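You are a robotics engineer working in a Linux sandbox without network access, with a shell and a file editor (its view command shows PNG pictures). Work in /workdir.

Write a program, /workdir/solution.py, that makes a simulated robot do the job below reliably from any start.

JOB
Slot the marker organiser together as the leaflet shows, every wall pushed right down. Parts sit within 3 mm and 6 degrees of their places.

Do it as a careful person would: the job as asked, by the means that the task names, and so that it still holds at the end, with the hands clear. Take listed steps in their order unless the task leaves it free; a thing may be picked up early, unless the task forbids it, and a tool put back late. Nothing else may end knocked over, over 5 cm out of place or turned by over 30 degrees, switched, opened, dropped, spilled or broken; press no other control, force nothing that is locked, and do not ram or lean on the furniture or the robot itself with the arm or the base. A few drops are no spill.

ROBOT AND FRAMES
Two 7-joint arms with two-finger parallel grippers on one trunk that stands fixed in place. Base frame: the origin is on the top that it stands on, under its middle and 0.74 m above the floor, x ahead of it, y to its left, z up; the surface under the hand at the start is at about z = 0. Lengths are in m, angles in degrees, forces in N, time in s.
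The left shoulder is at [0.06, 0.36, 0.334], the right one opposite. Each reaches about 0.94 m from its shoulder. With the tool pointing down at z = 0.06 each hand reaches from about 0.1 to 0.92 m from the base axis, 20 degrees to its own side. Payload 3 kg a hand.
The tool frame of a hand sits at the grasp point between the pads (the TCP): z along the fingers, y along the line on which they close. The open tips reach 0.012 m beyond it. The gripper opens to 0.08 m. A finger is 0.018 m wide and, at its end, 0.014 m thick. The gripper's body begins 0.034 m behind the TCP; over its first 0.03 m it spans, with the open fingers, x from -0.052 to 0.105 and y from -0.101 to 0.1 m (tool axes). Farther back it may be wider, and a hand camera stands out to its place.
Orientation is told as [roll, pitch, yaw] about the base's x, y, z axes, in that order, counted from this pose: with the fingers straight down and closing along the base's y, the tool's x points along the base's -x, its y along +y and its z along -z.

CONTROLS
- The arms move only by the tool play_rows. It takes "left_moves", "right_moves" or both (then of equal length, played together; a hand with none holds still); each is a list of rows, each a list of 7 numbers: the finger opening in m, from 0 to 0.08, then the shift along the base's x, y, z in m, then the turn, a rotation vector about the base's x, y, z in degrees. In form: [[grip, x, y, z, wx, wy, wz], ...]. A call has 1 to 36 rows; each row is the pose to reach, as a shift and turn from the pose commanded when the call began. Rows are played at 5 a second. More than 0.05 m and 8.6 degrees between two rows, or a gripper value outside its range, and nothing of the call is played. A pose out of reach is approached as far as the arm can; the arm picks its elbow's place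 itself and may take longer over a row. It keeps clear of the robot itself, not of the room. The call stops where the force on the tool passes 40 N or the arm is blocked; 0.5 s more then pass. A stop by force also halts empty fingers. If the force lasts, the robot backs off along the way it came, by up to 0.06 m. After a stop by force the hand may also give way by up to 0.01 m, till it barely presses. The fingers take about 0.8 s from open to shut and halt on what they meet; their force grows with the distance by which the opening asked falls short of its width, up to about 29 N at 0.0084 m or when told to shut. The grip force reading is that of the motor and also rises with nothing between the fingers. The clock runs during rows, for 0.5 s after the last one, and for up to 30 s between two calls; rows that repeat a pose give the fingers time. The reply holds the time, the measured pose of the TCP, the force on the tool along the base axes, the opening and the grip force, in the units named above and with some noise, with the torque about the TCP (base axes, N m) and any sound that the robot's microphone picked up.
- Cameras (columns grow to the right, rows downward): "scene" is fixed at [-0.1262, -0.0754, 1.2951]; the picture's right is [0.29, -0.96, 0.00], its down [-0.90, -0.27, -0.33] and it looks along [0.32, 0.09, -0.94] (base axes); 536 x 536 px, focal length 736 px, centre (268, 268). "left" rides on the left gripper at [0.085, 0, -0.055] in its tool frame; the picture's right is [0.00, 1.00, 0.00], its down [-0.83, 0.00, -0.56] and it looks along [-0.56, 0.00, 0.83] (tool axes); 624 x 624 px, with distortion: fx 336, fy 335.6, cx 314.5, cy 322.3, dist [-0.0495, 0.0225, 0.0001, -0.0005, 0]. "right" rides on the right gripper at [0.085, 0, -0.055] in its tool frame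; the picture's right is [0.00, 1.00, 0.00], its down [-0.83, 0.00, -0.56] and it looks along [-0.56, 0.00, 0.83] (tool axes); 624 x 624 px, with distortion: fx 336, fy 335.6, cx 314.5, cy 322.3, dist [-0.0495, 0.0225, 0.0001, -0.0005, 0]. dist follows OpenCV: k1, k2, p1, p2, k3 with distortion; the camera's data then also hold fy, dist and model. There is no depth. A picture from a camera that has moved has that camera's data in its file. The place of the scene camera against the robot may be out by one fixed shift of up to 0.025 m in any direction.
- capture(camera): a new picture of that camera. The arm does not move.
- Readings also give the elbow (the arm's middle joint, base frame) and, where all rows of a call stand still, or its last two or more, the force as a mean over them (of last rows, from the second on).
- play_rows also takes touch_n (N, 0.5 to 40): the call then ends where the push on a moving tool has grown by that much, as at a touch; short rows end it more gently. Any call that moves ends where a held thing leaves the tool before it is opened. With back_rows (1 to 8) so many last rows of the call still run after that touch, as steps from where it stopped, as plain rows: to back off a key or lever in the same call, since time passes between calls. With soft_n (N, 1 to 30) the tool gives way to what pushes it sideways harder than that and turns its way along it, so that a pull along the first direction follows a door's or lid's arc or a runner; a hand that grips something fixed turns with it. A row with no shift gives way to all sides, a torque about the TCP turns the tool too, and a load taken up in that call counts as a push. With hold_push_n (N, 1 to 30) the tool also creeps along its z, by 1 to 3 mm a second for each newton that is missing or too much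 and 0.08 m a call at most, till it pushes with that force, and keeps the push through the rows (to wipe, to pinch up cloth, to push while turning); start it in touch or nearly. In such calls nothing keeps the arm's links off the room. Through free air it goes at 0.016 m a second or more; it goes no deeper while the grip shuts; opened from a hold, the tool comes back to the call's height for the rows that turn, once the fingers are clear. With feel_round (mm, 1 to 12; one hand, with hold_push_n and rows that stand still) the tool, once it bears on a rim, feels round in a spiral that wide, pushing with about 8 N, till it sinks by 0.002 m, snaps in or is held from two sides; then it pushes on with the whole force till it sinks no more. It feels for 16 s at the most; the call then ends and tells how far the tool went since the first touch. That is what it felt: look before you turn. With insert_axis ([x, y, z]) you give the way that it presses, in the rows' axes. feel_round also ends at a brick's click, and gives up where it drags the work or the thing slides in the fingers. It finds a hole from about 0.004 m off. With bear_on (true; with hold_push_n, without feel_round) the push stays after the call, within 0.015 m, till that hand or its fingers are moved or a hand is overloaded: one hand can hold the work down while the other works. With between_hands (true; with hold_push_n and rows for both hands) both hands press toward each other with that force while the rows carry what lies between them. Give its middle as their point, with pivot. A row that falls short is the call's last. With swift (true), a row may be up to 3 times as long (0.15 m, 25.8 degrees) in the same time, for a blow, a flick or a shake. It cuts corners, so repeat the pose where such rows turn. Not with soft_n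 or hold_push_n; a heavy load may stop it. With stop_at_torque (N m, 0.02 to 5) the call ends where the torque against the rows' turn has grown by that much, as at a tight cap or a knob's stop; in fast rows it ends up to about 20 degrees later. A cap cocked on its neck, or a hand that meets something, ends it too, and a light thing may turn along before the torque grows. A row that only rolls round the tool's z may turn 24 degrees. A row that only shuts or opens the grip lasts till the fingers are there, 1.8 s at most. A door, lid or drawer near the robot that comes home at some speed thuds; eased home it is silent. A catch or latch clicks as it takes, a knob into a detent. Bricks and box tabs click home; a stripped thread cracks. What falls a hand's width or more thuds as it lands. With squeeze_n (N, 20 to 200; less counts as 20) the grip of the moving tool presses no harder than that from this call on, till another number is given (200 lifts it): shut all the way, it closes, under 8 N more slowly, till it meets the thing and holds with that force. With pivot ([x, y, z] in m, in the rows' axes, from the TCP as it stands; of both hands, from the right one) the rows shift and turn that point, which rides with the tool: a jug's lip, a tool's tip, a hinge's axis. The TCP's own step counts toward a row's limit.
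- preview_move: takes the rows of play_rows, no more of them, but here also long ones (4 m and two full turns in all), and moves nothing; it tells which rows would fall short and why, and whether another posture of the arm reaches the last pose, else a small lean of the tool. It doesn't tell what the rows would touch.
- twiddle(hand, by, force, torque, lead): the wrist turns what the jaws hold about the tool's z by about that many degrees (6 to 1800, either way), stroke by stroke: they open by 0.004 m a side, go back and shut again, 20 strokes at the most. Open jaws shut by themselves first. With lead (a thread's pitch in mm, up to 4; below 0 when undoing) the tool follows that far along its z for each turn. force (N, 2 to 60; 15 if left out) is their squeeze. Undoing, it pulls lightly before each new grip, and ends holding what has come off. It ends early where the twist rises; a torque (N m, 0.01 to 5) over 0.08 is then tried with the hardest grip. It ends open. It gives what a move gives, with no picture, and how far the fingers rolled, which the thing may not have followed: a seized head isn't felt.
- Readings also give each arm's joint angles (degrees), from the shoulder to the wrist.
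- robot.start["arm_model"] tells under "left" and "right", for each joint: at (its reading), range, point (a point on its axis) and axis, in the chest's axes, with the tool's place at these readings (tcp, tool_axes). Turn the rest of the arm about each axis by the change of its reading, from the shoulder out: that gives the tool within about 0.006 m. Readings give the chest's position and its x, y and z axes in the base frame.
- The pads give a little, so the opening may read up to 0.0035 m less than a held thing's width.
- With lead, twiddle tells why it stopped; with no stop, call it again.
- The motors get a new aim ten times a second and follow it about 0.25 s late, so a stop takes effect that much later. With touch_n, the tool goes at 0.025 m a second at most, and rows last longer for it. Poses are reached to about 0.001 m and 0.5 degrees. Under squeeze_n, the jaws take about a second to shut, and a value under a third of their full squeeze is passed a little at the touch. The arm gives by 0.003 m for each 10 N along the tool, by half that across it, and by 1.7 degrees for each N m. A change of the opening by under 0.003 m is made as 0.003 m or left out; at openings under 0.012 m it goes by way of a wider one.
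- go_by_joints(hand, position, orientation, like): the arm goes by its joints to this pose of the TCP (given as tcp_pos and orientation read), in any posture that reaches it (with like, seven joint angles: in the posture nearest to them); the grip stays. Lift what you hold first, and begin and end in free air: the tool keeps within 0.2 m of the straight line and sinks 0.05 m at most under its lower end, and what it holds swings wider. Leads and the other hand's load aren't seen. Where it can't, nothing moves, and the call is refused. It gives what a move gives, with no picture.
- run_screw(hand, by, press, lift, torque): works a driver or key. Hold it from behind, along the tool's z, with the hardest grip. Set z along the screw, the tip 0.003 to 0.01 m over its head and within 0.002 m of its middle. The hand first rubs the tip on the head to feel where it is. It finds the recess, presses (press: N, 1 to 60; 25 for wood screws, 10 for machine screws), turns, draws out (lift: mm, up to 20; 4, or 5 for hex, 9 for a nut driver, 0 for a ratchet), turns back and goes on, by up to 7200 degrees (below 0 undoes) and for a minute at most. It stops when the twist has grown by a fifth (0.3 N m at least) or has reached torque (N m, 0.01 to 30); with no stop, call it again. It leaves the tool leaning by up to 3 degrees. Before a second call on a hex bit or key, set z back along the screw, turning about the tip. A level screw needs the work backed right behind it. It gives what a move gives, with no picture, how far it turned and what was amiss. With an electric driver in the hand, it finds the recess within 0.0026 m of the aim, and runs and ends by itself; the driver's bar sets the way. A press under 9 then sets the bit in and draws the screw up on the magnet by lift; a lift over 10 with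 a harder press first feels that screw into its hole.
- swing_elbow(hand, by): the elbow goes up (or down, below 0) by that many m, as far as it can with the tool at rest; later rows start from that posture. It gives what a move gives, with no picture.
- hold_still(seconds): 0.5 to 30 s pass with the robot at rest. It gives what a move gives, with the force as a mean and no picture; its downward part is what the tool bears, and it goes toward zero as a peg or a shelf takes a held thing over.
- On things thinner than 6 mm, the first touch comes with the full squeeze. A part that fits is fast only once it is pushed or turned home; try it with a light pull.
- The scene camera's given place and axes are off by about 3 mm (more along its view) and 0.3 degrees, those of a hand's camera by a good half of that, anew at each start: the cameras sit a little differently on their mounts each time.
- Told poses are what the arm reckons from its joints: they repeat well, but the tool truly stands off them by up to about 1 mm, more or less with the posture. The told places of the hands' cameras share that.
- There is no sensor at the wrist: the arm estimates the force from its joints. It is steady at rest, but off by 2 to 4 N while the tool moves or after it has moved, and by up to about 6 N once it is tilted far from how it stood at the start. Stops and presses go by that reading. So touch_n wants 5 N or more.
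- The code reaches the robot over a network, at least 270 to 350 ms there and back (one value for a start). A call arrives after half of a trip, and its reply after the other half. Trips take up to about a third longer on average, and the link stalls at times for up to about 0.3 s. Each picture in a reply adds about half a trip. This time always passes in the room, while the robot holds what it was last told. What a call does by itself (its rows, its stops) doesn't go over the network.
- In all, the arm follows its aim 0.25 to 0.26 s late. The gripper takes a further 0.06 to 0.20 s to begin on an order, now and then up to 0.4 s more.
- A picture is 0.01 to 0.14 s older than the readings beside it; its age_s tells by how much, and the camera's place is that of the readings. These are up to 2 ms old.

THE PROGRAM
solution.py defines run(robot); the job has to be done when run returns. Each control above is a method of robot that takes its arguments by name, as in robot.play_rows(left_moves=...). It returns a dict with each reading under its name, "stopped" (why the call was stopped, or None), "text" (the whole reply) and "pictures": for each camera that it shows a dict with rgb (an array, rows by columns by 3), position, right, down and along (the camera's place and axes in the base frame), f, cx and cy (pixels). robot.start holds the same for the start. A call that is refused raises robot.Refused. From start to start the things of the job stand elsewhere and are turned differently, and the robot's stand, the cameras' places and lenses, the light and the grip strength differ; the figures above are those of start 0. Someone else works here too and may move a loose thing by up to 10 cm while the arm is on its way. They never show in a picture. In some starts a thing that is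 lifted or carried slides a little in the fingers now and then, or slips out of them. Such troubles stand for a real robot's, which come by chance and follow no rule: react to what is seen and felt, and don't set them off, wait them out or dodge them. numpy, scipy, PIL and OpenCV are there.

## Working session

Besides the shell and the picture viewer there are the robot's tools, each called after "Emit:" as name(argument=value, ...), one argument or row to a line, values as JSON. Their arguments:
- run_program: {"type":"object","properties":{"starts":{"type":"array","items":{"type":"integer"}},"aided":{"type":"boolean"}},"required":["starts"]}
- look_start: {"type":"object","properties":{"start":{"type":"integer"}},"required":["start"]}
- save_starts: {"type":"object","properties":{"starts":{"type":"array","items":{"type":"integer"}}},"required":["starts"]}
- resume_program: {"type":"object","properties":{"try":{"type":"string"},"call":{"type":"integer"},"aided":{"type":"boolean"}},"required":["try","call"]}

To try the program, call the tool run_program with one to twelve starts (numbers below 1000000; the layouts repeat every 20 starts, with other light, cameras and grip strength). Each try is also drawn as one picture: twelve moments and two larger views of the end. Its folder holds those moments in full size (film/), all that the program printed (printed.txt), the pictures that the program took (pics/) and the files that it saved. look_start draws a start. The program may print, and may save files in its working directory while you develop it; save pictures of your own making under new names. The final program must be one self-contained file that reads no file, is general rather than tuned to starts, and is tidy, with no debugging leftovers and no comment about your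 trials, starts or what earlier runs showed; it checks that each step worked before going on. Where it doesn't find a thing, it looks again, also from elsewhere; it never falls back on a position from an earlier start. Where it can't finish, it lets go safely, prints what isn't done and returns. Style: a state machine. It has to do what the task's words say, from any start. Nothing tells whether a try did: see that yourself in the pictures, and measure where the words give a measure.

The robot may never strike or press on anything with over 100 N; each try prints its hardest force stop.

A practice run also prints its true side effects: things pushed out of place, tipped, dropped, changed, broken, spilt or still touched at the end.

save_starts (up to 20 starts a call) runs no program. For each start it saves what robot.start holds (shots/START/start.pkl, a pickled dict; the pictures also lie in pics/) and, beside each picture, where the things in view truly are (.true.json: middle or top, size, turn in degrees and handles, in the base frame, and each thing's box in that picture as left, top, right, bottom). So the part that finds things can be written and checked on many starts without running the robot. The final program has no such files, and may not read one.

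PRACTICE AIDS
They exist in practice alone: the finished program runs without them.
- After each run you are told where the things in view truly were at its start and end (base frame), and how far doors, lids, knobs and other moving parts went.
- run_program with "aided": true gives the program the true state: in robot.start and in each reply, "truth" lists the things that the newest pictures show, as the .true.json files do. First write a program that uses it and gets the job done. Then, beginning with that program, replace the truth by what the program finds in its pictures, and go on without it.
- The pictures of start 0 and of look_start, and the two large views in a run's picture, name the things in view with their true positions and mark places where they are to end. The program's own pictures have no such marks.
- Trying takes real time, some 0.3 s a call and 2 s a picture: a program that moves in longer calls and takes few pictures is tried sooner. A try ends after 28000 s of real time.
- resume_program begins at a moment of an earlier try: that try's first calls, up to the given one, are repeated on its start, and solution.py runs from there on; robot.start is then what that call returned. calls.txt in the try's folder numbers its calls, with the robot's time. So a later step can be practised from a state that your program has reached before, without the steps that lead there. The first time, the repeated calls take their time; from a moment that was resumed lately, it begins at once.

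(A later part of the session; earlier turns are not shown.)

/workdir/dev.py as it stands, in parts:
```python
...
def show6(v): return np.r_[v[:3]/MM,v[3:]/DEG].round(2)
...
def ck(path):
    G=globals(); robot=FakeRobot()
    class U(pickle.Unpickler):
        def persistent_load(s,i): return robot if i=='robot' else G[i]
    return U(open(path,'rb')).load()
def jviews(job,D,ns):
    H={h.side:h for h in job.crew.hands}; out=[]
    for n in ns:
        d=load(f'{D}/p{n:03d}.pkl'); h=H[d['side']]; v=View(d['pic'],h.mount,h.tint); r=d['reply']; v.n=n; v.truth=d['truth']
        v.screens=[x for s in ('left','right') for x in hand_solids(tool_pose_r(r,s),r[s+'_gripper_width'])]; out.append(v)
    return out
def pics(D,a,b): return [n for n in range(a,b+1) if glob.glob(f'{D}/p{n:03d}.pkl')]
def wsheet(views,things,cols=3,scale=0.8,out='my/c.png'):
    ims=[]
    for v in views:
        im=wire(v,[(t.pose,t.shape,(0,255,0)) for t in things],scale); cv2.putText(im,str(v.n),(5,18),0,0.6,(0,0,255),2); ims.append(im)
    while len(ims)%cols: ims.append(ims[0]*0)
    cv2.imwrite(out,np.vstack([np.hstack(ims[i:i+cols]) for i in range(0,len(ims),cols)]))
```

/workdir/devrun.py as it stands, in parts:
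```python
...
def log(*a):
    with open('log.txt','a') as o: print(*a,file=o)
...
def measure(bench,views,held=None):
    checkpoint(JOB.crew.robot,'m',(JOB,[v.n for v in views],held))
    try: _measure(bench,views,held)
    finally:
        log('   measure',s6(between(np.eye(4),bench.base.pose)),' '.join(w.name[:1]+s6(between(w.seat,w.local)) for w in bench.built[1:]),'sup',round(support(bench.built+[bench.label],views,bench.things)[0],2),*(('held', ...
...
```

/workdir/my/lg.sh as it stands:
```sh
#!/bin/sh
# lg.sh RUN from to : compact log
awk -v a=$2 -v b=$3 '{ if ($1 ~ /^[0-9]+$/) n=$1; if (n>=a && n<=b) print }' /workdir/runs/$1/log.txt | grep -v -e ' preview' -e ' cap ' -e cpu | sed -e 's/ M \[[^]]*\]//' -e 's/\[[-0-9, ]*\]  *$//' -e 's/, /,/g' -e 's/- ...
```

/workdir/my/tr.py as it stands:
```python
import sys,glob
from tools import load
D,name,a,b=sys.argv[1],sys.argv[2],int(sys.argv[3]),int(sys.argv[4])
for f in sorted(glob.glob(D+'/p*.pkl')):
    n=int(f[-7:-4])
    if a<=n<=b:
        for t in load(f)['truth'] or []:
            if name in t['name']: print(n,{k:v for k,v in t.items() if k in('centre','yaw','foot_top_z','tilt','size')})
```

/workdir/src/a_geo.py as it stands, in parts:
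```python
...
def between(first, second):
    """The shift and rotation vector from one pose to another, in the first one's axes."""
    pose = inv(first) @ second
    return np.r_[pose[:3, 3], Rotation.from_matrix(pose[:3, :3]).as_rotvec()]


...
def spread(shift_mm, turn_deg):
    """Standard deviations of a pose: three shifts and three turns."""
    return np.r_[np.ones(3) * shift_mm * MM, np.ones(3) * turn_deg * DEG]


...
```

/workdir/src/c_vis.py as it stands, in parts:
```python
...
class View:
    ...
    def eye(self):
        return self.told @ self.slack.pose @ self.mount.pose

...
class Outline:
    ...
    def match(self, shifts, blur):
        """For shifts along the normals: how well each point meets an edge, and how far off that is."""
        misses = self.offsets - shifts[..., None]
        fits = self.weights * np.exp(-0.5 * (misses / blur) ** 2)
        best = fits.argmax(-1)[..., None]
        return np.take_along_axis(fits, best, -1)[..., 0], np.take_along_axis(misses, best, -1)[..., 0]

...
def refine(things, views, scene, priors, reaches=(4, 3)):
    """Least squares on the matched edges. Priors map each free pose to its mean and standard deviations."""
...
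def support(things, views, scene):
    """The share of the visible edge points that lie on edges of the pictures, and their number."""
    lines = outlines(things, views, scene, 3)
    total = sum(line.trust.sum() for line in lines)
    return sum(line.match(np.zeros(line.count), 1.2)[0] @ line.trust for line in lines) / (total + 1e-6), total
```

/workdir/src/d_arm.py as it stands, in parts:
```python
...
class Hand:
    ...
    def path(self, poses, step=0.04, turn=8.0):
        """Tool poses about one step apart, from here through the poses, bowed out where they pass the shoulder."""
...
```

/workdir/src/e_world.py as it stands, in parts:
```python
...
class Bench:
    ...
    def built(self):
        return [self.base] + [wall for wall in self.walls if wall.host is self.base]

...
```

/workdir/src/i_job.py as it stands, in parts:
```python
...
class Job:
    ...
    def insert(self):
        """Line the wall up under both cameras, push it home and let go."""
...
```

View /workdir/my/c.png

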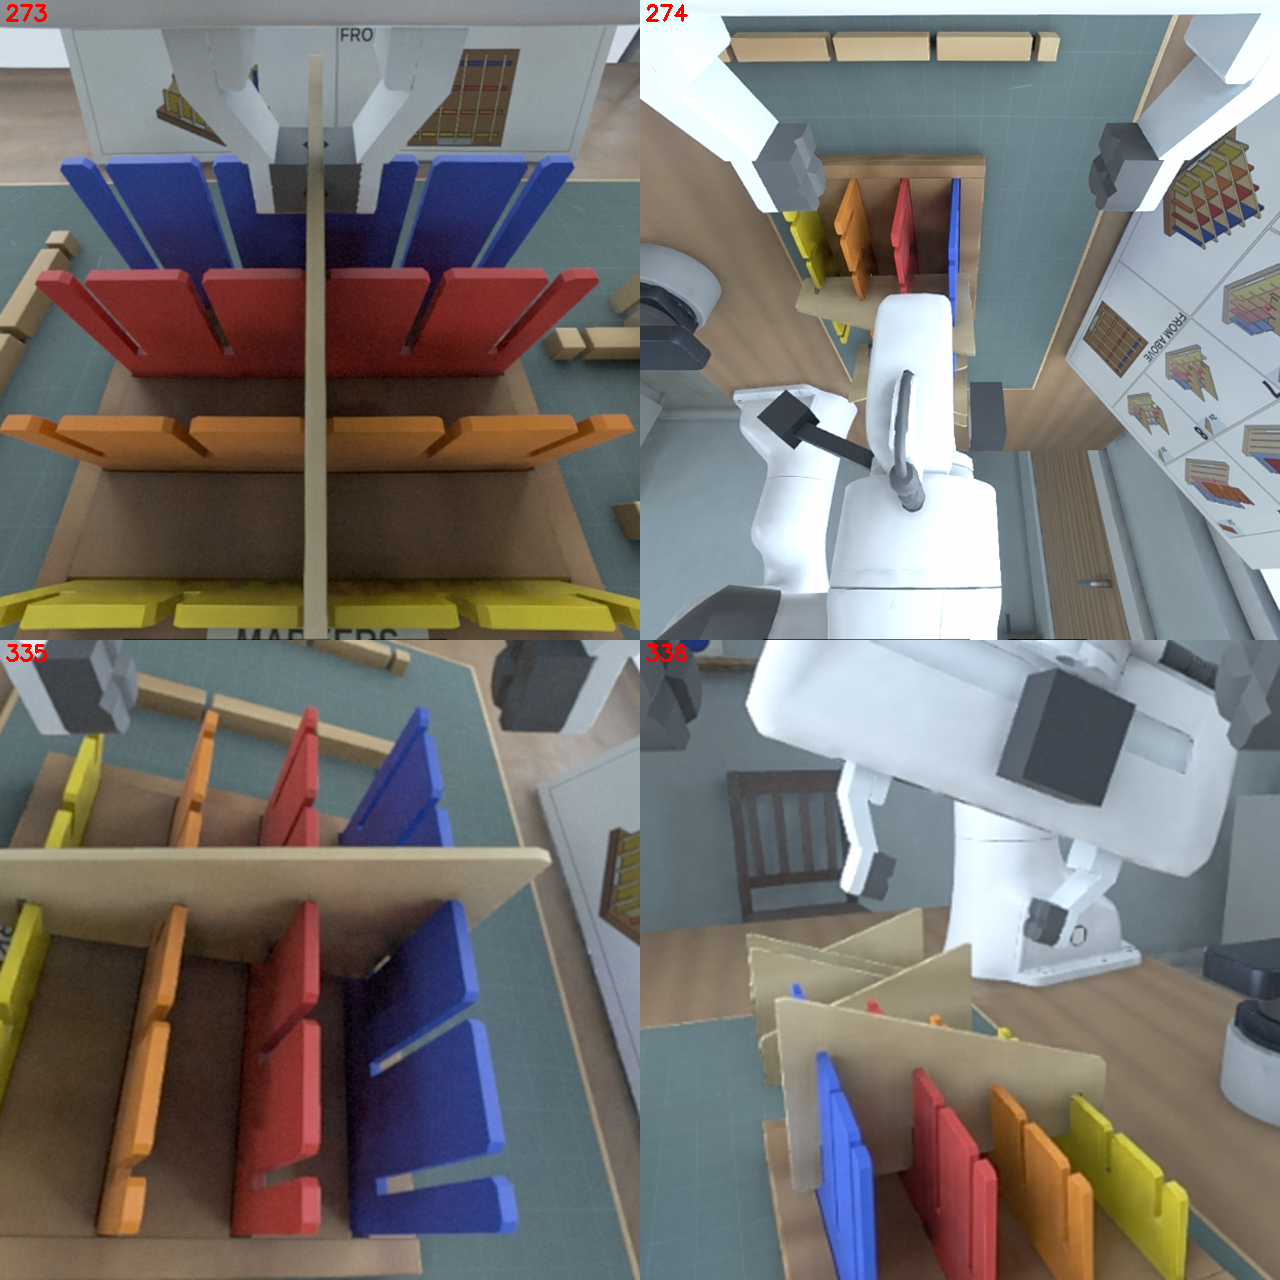

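```bash
cd /workdir; cat > my/mom.py <<'E'
import sys,re,ast
run,a,b,side=sys.argv[1],int(sys.argv[2]),int(sys.argv[3]),sys.argv[4]
out=[]
for l in open(f'/workdir/runs/{run}/log.txt'):
    m=re.match(r'(\d+) (\w) \d+ t=\S+ (\[.*?\]) (\[.*?\]) F (\[.*?\]) M (\[.*?\])',l)
    if m and a<=int(m[1])<=b and m[2]==side:
        p,o,F,M=[ast.literal_eval(m[i]) for i in (3,4,5,6)]
        out.append(f"{p[2]*1000:.0f}:{F[2]:.0f}/{M[1]:+.2f}")
print(' '.join(out))
E
python3 my/mom.py 035_start40 236 272 r; python3 my/mom.py 035_start25 351 387 r; python3 my/mom.py 035_start25 505 540 r; my/lg.sh 035_start25 495 534 | grep -e measure -e '=='
```

```text
190:2/-0.30 187:2/-0.23 183:3/-0.16 180:6/-0.31 176:8/-0.48 174:10/-0.54 171:9/-0.35 168:11/-0.39 168:5/-0.34 165:9/-0.54 161:12/-0.33 158:12/-0.32 155:12/-0.31 151:10/-0.11 147:9/-0.07 143:11/-0.19 139:10/-0.08 136:11/-0.25 132:12/-0.05 129:11/-0.12 125:9/-0.08 122:9/-0.12 122:21/-0.25 122:22/-0.36 121:28/-0.42 121:12/-0.49 121:24/-0.10 121:28/-0.21 121:17/-0.24
184:-1/+0.03 180:1/+0.04 176:0/+0.07 172:5/+0.04 170:8/-0.01 167:8/-0.05 164:8/-0.15 161:8/-0.14 161:5/-0.19 158:6/-0.06 154:8/+0.07 149:8/+0.03 143:5/+0.06 140:7/+0.01 136:8/+0.12 131:7/+0.01 127:7/+0.06 122:7/+0.09 118:7/+0.25 115:8/+0.33 113:10/-0.04 106:6/-0.17 104:7/+0.07 100:7/+0.12 100:16/+0.12 98:16/-0.13 97:17/-0.11 96:19/-0.07 96:8/-0.03
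189:0/+0.10 185:-0/-0.04 182:0/+0.06 178:3/+0.05 174:4/-0.11 170:5/-0.12 166:5/-0.09 162:5/-0.11 158:5/+0.13 154:5/+0.17 151:3/+0.10 146:4/+0.13 142:4/+0.09 138:5/+0.10 134:3/+0.08 130:4/+0.22 126:5/+0.21 122:5/+0.14 121:5/+0.09 119:10/+0.17 119:19/+0.23 112:5/+0.04 107:2/+0.08 102:5/+0.02 101:9/-0.31 99:16/-0.20 98:19/-0.01 98:20/+0.10 98:10/+0.00
== bring 499
   measure [316.2,149.5,9.1,0,0,-0.2] b[0.1,-0.1,-0.1,-2.2,0,0.0] r[0,0,0,-1.7,0,0.0] o[0,0.0,0.1,-1.7,0,0] y[0,0,0.1,-1.8,0,0.0] c[-0.1,0,0.2,0.1,-0.1,0] sup 0.73
== insert 503
   measure [316.8,149.7,9.6,0,0,-0.2] b[0.1,-0.2,-0.4,-2.3,0.1,0] r[0.1,0,-0.1,-1.8,0.1,0.1] o[0.1,0,0,-1.8,0.1,0] y[0.1,0,-0.1,-1.9,0,0.0] c[0,0,-0.1,0.1,0,0] sup 0.69 held [0.2,2.2,111.1,-0.1,-0.2,-0.2] 0.64
   measure [316.5,150.2,9.5,0,0,-0.2] b[0.1,-0.2,-0.3,-2.3,0.1,0] r[0.1,0,0.0,-1.9,0.1,0.1] o[0.1,0.1,0.1,-1.8,0.1,-0.1] y[0.1,0,0.0,-1.9,0,0.0] c[0,0,0,0.1,0,0] sup 0.7 held [-0.1,-0.9,88.8,-0.1,-0.2,0.3] 0.6
```

```bash
cd /workdir; ls runs/035_start40/ck_4*; cat > my/t_b.py <<'E'
import sys; sys.path.insert(0,'/workdir')
from dev import *
D='runs/035_start40'
for f in ('ck_417_look_again','ck_448_choose','ck_478_choose','ck_486_bring'):
    job=ck(f'{D}/{f}.ck'); print(f,[(w.host.name if isinstance(w.host,Thing) else w.host and 'H',show6(between(np.eye(4),w.pose)).round().tolist()) if w.local is not None else None for w in job.bench.cross_walls])
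job=ck(f'{D}/ck_448_choose.ck'); V=jviews(job,D,pics(D,418,447)); print([v.n for v in V])
for w in job.bench.cross_walls: print(support([w],V,job.bench.things))
job2=ck(f'{D}/ck_486_bring.ck')
wsheet(V[:4]+jviews(job,D,pics(D,449,452))+jviews(job,D,pics(D,479,486)),job.bench.cross_walls,scale=0.7)
E
python3 my/t_b.py; my/lg.sh 035_start40 479 487
```

```text
runs/035_start40/ck_412_choose.ck
runs/035_start40/ck_412_m.ck
runs/035_start40/ck_417_look_again.ck
runs/035_start40/ck_417_recover.ck
runs/035_start40/ck_448_choose.ck
runs/035_start40/ck_449_pick.ck
runs/035_start40/ck_452_look_again.ck
runs/035_start40/ck_452_recover.ck
runs/035_start40/ck_478_choose.ck
runs/035_start40/ck_479_pick.ck
runs/035_start40/ck_486_bring.ck
runs/035_start40/ck_487_recover.ck
ck_417_look_again [('base', [265.0, 51.0, 47.0, 0.0, -0.0, -0.0]), (None, [264.0, -168.0, 8.0, -0.0, -0.0, -0.0]), (None, [264.0, -128.0, 8.0, -0.0, -0.0, 180.0]), (None, [264.0, -208.0, 9.0, -0.0, 0.0, -0.0]), (None, [263.0, -248.0, 9.0, 0.0, 0.0, 180.0])]
ck_448_choose [(None, [297.0, 346.0, 8.0, -9.0, -79.0, 159.0]), (None, [265.0, -168.0, 8.0, -0.0, -0.0, -0.0]), (None, [264.0, -128.0, 8.0, 0.0, 0.0, -180.0]), (None, [264.0, -208.0, 9.0, -0.0, 0.0, -1.0]), (None, [264.0, -248.0, 9.0, 1.0, 0.0, 180.0])]
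ck_478_choose [(None, [249.0, 333.0, -21.0, 9.0, 19.0, 1.0]), (None, [265.0, -168.0, 8.0, -0.0, -0.0, -0.0]), (None, [263.0, -128.0, 9.0, 0.0, 1.0, 180.0]), (None, [264.0, -208.0, 9.0, -0.0, 0.0, -1.0]), (None, [264.0, -248.0, 9.0, 1.0, 0.0, 180.0])]
ck_486_bring [('H', [248.0, 322.0, -21.0, -4.0, 19.0, -1.0]), (None, [265.0, -168.0, 8.0, -0.0, -0.0, -0.0]), (None, [263.0, -128.0, 9.0, 0.0, 1.0, 180.0]), (None, [264.0, -208.0, 9.0, -0.0, 0.0, -1.0]), (None, [264.0, -248.0, 9.0, 1.0, 0.0, 180.0])]
[421, 426, 429, 436, 439, 442, 445]
(np.float64(0.5522220344411877), np.float64(300.6704757877176))
(np.float64(0.4452714049713061), np.float64(372.09412471155315))
(np.float64(0.538922871329167), np.float64(674.7197793650009))
(np.float64(0.40718494695674334), np.float64(285.12853809262015))
(np.float64(0.42483614419975924), np.float64(139.74383095168622))
== pick 479 right cross wall [0,0.0,54.7,-38.2,18.1,172.3]
480 r 9 [0.384,-0.1605,0.4127] [-1.1,2.5,127.3] F [-1.5,-1.5,0.7] w 0.0212 
481 r 8 [0.3164,0.1007,0.246] [0.3,5.2,154.8] F [-3.5,0,-1.3] w 0.0212 
482 r 8 [0.2579,0.3282,0.0991] [3.5,6.2,178.9] F [-0.1,-2.1,1.3] w 0.0212 
484 r 2 [0.2621,0.3267,0.0611] [3.7,6.6,178.9] F [-1.2,-0.8,2.3] w 0.0212 
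485 r 2 [0.2652,0.3243,0.03] [4.5,6.4,179.4] F [-1.3,1.5,1.7] w 0.0212 
486 r 1 [0.2655,0.3251,0.0306] [4.2,6.4,179.8] F [-2.0,3.3,1.8] w 0.0121 
== bring 486
487 r 12 [0.2659,0.3242,0.1003] [4.4,6.5,179.5] F [-3.7,-2.0,0.8] w 0.0 [61,48,17,82,-25,56,-91] stopped in row 4 (right hand): the held thing left the tool; the commanded pose is now the measured one 
!! stopped in row 4 (right hand): the held thing left the tool; the commanded pose is now the measured one
```

View /workdir/my/c.png

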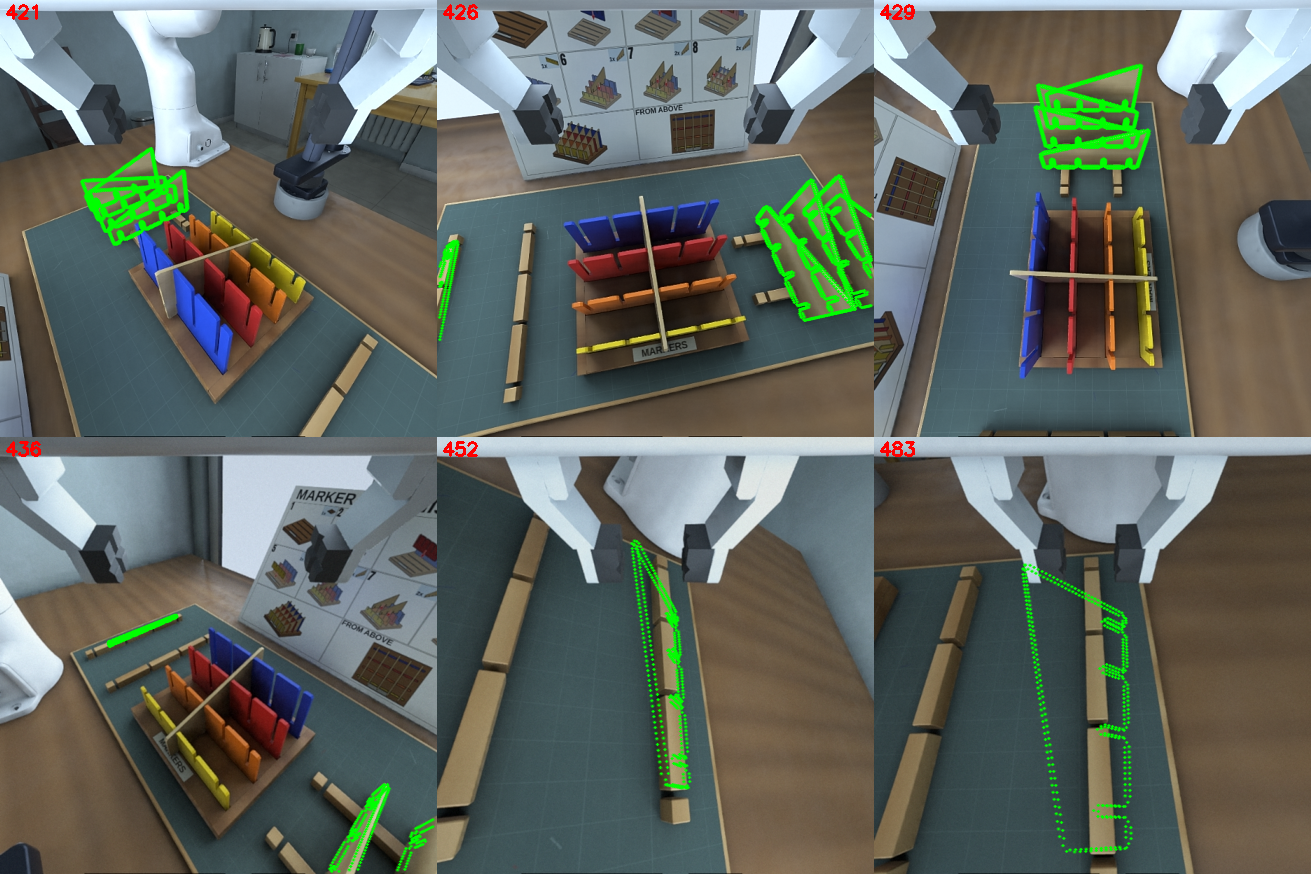

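```bash
cd /workdir; cat > my/t_b.py <<'E'
import sys; sys.path.insert(0,'/workdir')
from dev import *
def sc(w,V,B):
    s,c=support([w],V,B.things); return f"{s:.2f}/{c:.0f}/{(s-.3)*c:.0f}"
for D,n,k in (('035_start25',152,2),('035_start25',162,2),('035_start25',131,2),('035_start40',361,5),('035_start40',336,5)):
    D='runs/'+D; job,ns,held=ck(f'{D}/ck_{n:03d}_m.ck'); B=job.bench; V=jviews(job,D,ns); w=B.built[k]
    b=show6(between(w.seat,w.local)); measure(B,V,held); a=w.local; r=[sc(w,[v],B) for v in V]
    w.local=w.seat; r2=[sc(w,[v],B) for v in V]; refine([w],V,B.things,{w:(w.seat,spread((0.3,0.1,0.5),(2,0.2,0.05)))}); r3=[sc(w,[v],B) for v in V]
    print(D,n,b,'->',show6(between(w.seat,a)),r,'seat',r2,'ref',r3,show6(between(w.seat,w.local)))
E
python3 my/t_b.py; python3 my/tr.py runs/035_start25 red 150 165 | cut -c1-150
```

```text
runs/035_start25 152 [-0.32 -0.    3.64  0.15  1.97  0.1 ] -> [-0.47  0.07  1.84  0.24  1.47  0.1 ] ['0.65/278/98', '0.52/130/28'] seat ['0.54/276/67', '0.48/130/24'] ref ['0.81/277/141', '0.57/131/36'] [ 0.56  0.    0.35 -0.07  0.23  0.1 ]
runs/035_start25 162 [-0.47  0.07  1.85  0.24  1.47  0.1 ] -> [-0.22  0.04  0.87  0.16  0.97  0.13] ['0.78/276/131', '0.55/130/32'] seat ['0.64/274/94', '0.50/131/26'] ref ['0.82/276/143', '0.57/131/36'] [0.39 0.   0.34 0.   0.24 0.09]
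runs/035_start25 131 [-0.91  0.08  3.42 -0.03  2.3   0.17] -> [-0.27  0.01  3.64 -0.13  2.02  0.06] ['0.77/202/94', '0.59/145/42'] seat ['0.58/201/56', '0.38/145/12'] ref ['0.61/202/63', '0.41/145/16'] [ 0.22 -0.01  0.83 -0.02  0.11  0.07]
runs/035_start40 361 [-0.05  0.03 18.18 -0.04 -0.16  0.01] -> [-0.01 -0.02 18.18 -0.   -0.15  0.01] ['0.08/129/-28', '0.11/118/-22'] seat ['0.47/120/21', '0.35/103/5'] ref ['0.47/121/21', '0.42/102/12'] [-0.07 -0.01 -0.55 -0.34  0.15  0.01]
runs/035_start40 336 [-3.28  0.01 21.86 -0.17  2.28  0.01] -> [-0.13 -0.02 18.12 -0.08 -0.18  0.02] ['0.53/133/31', '0.36/112/6'] seat ['0.12/114/-21', '0.12/102/-18'] ref ['0.11/113/-21', '0.13/102/-17'] [ 0.07 -0.01 -0.19 -0.16  0.05  0.01]
151 {'centre': [0.335, 0.149, 0.059], 'size': [0.17, 0.004, 0.077], 'yaw': -90.0, 'tilt': 0, 'foot_top_z': [0.021, 0.098]}
152 {'centre': [0.335, 0.149, 0.059], 'size': [0.17, 0.004, 0.077], 'yaw': -90.0, 'tilt': 0, 'foot_top_z': [0.021, 0.098]}
161 {'centre': [0.335, 0.149, 0.059], 'size': [0.17, 0.004, 0.077], 'yaw': -90.0, 'tilt': 0, 'foot_top_z': [0.021, 0.098]}
162 {'centre': [0.335, 0.149, 0.059], 'size': [0.17, 0.004, 0.077], 'yaw': -90.0, 'tilt': 0, 'foot_top_z': [0.021, 0.098]}
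```

```bash
cd /workdir; wc -l src/*.py; cat mk.sh; cat devrun.py; cat src/a_geo.py src/b_kit.py
```

```text
  137 src/a_geo.py
   50 src/b_kit.py
  221 src/c_vis.py
  234 src/d_arm.py
  125 src/e_world.py
  290 src/f_find.py
  156 src/g_crew.py
  106 src/h_plan.py
  313 src/i_job.py
 1632 total
#!/bin/sh
# mk.sh [checkpoint] [stop condition in name,n,trail]
cd /workdir; cat src/*.py devrun.py > solution.py
[ -n "$1" ] && echo "RESUME='/workdir/$1'" >> solution.py
[ -n "$2" ] && echo "STOP=lambda name,n,trail: $2" >> solution.py
python3 -m pyflakes solution.py 2>/dev/null | head; python3 -c "import ast;ast.parse(open('solution.py').read())"


# ---- development only
import pickle,io,os,sys,time,traceback
RESUME=STOP=None
def s6(v): return str(np.r_[v[:3]/MM,v[3:]/DEG].round(1).tolist()).replace(' ','')
def log(*a):
    with open('log.txt','a') as o: print(*a,file=o)
class Counter:
    def __init__(s,robot,n=0): s.robot,s.n,s.start,s.truth=robot,n,robot.start,None
    def __getattr__(s,name):
        f=getattr(s.robot,name)
        if not callable(f) or name=='Refused': return f
        def call(**k):
            s.n+=1; r=f(**k)
            if r.get('truth'): s.truth=r['truth']
            side=[x[:-6] for x in k if x.endswith('_moves')]
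            if name=='capture':
                pic=dict(r['pictures'][k['camera']]); pic['png']=cv2.imencode('.png',pic.pop('rgb'))[1]
                pickle.dump({'pic':pic,'truth':r.get('truth'),'side':k['camera'],'reply':{a:b for a,b in s.last.items() if a not in('pictures','arm_model')}},open(f'p{s.n:03d}.pkl','wb')); log(s.n,'cap',k['camera'])
            elif name=='preview_move': log(s.n,'preview',side,r['text'][:260])
            else:
                s.last=r; h=side[0] if side else k.get('hand','left')
                log(s.n,h[0],name if not side else len(k[h+'_moves']),f"t={r.get('clock')}",r[h+'_tcp_pos'],r[h+'_orientation'],'F',r[h+'_force'],'M',r[h+'_moment'],'w',r[h+'_gripper_width'],np.round(r[h+'_joint angles']).astype(int).tolist(),r.get('stopped') or '',r.get('sound',''))
            return r
        return call
def checkpoint(robot,name,obj):
    G=globals()
    class P(pickle.Pickler):
        def persistent_id(s,o):
            if o is robot: return 'robot'
            if isinstance(o,type) and G.get(o.__name__) is o and o.__name__!='Rotation': return o.__name__
        def reducer_override(s,o):
            if isinstance(o,Prism) and o.field is not None: return Prism,((o.outline/MM).tolist(),o.low[1]/MM,o.high[1]/MM)
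            return NotImplemented
    with open(f'ck_{robot.n:03d}_{name}.ck','wb') as f: P(f).dump(obj)
def restore(robot,path):
    G=globals()
    class U(pickle.Unpickler):
        def persistent_load(s,i): return robot if i=='robot' else G[i]
    return U(open(path,'rb')).load()
_measure=measure
_look=Hand.look
def look(s):
    v=_look(s); v.n=s.rig.robot.n; return v
Hand.look=look
def measure(bench,views,held=None):
    checkpoint(JOB.crew.robot,'m',(JOB,[v.n for v in views],held))
    try: _measure(bench,views,held)
    finally:
        log('   measure',s6(between(np.eye(4),bench.base.pose)),' '.join(w.name[:1]+s6(between(w.seat,w.local)) for w in bench.built[1:]),'sup',round(support(bench.built+[bench.label],views,bench.things)[0],2),*(('held',s6(between(bench.base.pose@held.seat,held.pose)),round(support([held],views,bench.things)[0],2)) if held else ()))
def run(robot):
    global JOB
    if RESUME:
        n,name=os.path.basename(RESUME)[3:-3].split('_',1); robot=Counter(robot,int(n)); job=restore(robot,RESUME); job.crew.readings=robot.start; state=getattr(job,name)
    else: robot=Counter(robot); job=Job(robot); state=job.survey
    robot.last=robot.start; trail=''; JOB=job
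    while state:
        name=state.__name__; checkpoint(robot,name,job); t0=time.process_time()
        p=job.plan
        if STOP and STOP(name,robot.n,trail): break
        log('==',name,robot.n,*((p.hand.side,p.wall.name,s6(between(np.eye(4),p.grasp.pose@DOWN))) if name=='pick' else ()))
        if name=='pick': trail+=f' {p.hand.side[0].upper()}{p.wall.name[0]}'+('*' if p.wall.host else '')
        elif name=='press': trail+=f' press-{p.hand.side[0].upper()}{p.wall.name[0]}'
        elif name not in('choose','bring','insert','survey','inspect','finish'): trail+=' '+name
        try: state=state()
        except (Trouble,robot.Refused) as t:
            trail+=f' [{robot.n} {name}: {str(t)[:70]}]'; log('!!',t); state=job.recover
        except Exception: print(traceback.format_exc()[-900:]); break
        log('   cpu',round(time.process_time()-t0,1))
    print(trail)
import collections
import contextlib
import functools
import itertools

import cv2
import numpy as np
from scipy.spatial.transform import Rotation

MM = 0.001
DEG = np.pi / 180
X, Y, Z = np.eye(3)
RNG = np.random.default_rng(0)


def frame(position=(0, 0, 0), roll=0.0, pitch=0.0, yaw=0.0):
    """A 4 x 4 pose from a position and turns about x, y and z in degrees."""
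    pose = np.eye(4)
    pose[:3, :3] = Rotation.from_euler("xyz", [roll, pitch, yaw], degrees=True).as_matrix()
    pose[:3, 3] = position
    return pose


def nudge(step):
    """A 4 x 4 pose from a shift and a rotation vector in radians."""
    pose = np.eye(4)
    pose[:3, :3] = Rotation.from_rotvec(step[3:]).as_matrix()
    pose[:3, 3] = step[:3]
    return pose


def between(first, second):
    """The shift and rotation vector from one pose to another, in the first one's axes."""
    pose = inv(first) @ second
    return np.r_[pose[:3, 3], Rotation.from_matrix(pose[:3, :3]).as_rotvec()]


def inv(pose):
    out = np.eye(4)
    out[:3, :3] = pose[:3, :3].T
    out[:3, 3] = -pose[:3, :3].T @ pose[:3, 3]
    return out


def carry(pose, points):
    return np.asarray(points) @ pose[:3, :3].T + pose[:3, 3]


def unit(vectors):
    return vectors / (np.linalg.norm(vectors, axis=-1, keepdims=True) + 1e-12)


def spread(shift_mm, turn_deg):
    """Standard deviations of a pose: three shifts and three turns."""
    return np.r_[np.ones(3) * shift_mm * MM, np.ones(3) * turn_deg * DEG]


class Prism:
    """A solid whose outline (anticlockwise, in mm) lies in its x-z plane and is drawn out along y."""

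    CELL = 0.25 * MM
    RIM = 12 * MM

    def __init__(self, outline, y_from, y_to):
        self.outline = np.array(outline, float) * MM
        (x0, z0), (x1, z1) = self.outline.min(0), self.outline.max(0)
        self.low, self.high = np.array([x0, y_from * MM, z0]), np.array([x1, y_to * MM, z1])
        self.field = None
        if len(outline) > 4:
            size = np.ceil(((self.high - self.low)[[2, 0]] + 2 * self.RIM) / self.CELL).astype(int)
            solid = np.zeros(size, np.uint8)
            corners = (self.outline - [x0, z0] + self.RIM) / self.CELL
            cv2.fillPoly(solid, [np.round(corners * 16).astype(np.int32)], 1, shift=4)
            self.field = self.CELL * (cv2.distanceTransform(1 - solid, cv2.DIST_L2, 5)
                                      - cv2.distanceTransform(solid, cv2.DIST_L2, 5) + 1.0 * solid)
        self.edges = self.edge_points()

    @classmethod
    def box(cls, xs, ys, zs):
        return cls([(xs[0], zs[0]), (xs[1], zs[0]), (xs[1], zs[1]), (xs[0], zs[1])], *ys)

    def distance(self, points):
        """Roughly how far points are from the solid; below zero inside it."""
        gaps = np.maximum(self.low - points, points - self.high)
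        far = np.linalg.norm(np.maximum(gaps, 0), axis=-1) + np.minimum(gaps.max(-1), 0)
        if self.field is None:
            return far
        cell = np.round((points - self.low + self.RIM) / self.CELL).astype(int)
        flat = self.field[np.clip(cell[..., 2], 0, self.field.shape[0] - 1),
                          np.clip(cell[..., 0], 0, self.field.shape[1] - 1)]
        return np.maximum(far, np.where(flat > 0, np.hypot(flat, np.maximum(gaps[..., 1], 0)), flat))

    def blocks(self, points, eye, margin):
        """Which of the points the solid, grown by a margin, hides from the eye."""
        rays = eye - points
        rays = np.where(np.abs(rays) < 1e-9, 1e-9, rays)
        a, b = (self.low - margin - points) / rays, (self.high + margin - points) / rays
        enter, leave = np.maximum(np.minimum(a, b).max(1), 0), np.minimum(np.maximum(a, b).min(1), 1)
        hit = enter < leave
        if self.field is not None and hit.any():
            share = enter[hit, None] + (leave - enter)[hit, None] * np.linspace(0.03, 0.97, 12)
            probes = points[hit, None] + share[..., None] * rays[hit, None]
            hit[hit] = (self.distance(probes) < margin).any(1)
        return hit

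    def skin(self, pitch):
        """Points all over the bounding box's faces."""
        axes = [np.linspace(a, b, max(2, int(np.ceil((b - a) / pitch)) + 1)) for a, b in zip(self.low, self.high)]
        points = np.stack(np.meshgrid(*axes), -1).reshape(-1, 3)
        return points[((points == self.low) | (points == self.high)).any(1)]

    def inside(self, pitch, margin=0.0):
        """Points on the mid-plane, at least a margin within the outline."""
        xs, zs = (np.arange(self.low[i] + pitch / 2, self.high[i], pitch) for i in (0, 2))
        points = np.stack(np.meshgrid(xs, [(self.low[1] + self.high[1]) / 2], zs), -1).reshape(-1, 3)
        return points[self.distance(points) < -margin]

    def edge_points(self, pitch=3 * MM):
        """Rows of point, tangent and the two faces' normals, spread along every convex edge."""
        rows = []

        def add(start, end, first, second):
            length = np.linalg.norm(end - start)
            count = max(1, int(length / pitch))
            if length > 3.5 * MM:
                for share in (np.arange(count) + 1) / (count + 1):
                    rows.append([start + share * (end - start), (end - start) / length, first, second])

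        corners = np.insert(self.outline, 1, 0, axis=1)
        sides = unit(np.roll(corners, -1, 0) - corners)
        normals = np.cross(Y, sides)
        for i, corner in enumerate(corners):
            for y, face in ((self.low[1], -Y), (self.high[1], Y)):
                add(corner + y * Y, corners[(i + 1) % len(corners)] + y * Y, normals[i], face)
            if normals[i - 1] @ sides[i] < 0:
                add(corner + self.low[1] * Y, corner + self.high[1] * Y, normals[i - 1], normals[i])
        return np.array(rows)


# ---------------------------------------------------------------- the kit, in mm

GROOVES = {"blue": 60, "red": 20, "orange": -20, "yellow": -60}
HEIGHTS = {"blue": 91, "red": 77, "orange": 63, "yellow": 49}
SLOTS = (0, 36, -36, 72, -72)
BASE_HEIGHT, GROOVE_DEPTH, MAT, RAIL_HEIGHT = 20, 8, 9, 14
LAP = 21 * MM  # how far a cross wall's foot reaches down over the long walls


def slot(middle, edge, end):
    """The corners of a slot with a chamfered mouth, cut from one edge of an outline."""
    way = np.sign(end - edge)
    side = [(4.4, edge), (2.4, edge + 2 * way), (2.4, end)]
    return [(middle - way * x, z) for x, z in side] + [(middle + way * x, z) for x, z in side[::-1]]


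def long_wall(height):
    top = [corner for x in sorted(SLOTS, reverse=True) for corner in slot(x, height, 29)]
    return Prism([(-84, 0.2), (84, 0.2), (85, 1), (85, height - 1.5), (83.5, height), *top,
                  (-83.5, height), (-85, height - 1.5), (-85, 1)], -2, 2)


def cross_wall():
    """Its tall end is at +x."""
    foot = [corner for x in sorted(GROOVES.values()) for corner in slot(x, 0.2, 21)]
    return Prism([(-73.5, 0.2), *foot, (73.5, 0.2), (75, 1.5), (75, 87), (71, 87),
                  (-73, 37.8), (-75, 35.7), (-75, 1.5)], -2, 2)


def base_plate():
    """Its label is at -x, and its grooves run along y."""
    return Prism.box((-82, 82), (-96.2, 96.2), (0, BASE_HEIGHT - 0.4))


def label_sheet():
    return Prism.box((-79.6, -66.4), (-35.1, 35.1), (BASE_HEIGHT, BASE_HEIGHT + 0.3))


def finger_solids():
    """Boxes round the finger on the +y side of a shut hand, in its tool frame."""
    return [Prism.box((-9, 9), (0, 14), (-8, 12)), Prism.box((-10, 10), (3, 21), (-16, -8)),
            Prism.box((-11, 11), (7, 27), (-25, -16)), Prism.box((-12, 12), (8, 32), (-34, -25))]


def body_solids():
    """Boxes round a hand's body, connector, camera and wrist, in its tool frame."""
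    return [Prism.box((-30, 30), (-101, 101), (-110, -34)), Prism.box((-53, -30), (-40, 40), (-80, -35)),
            Prism.box((30, 106), (-20, 20), (-90, -42)), Prism.box((-55, 55), (-55, 55), (-290, -105))]
```

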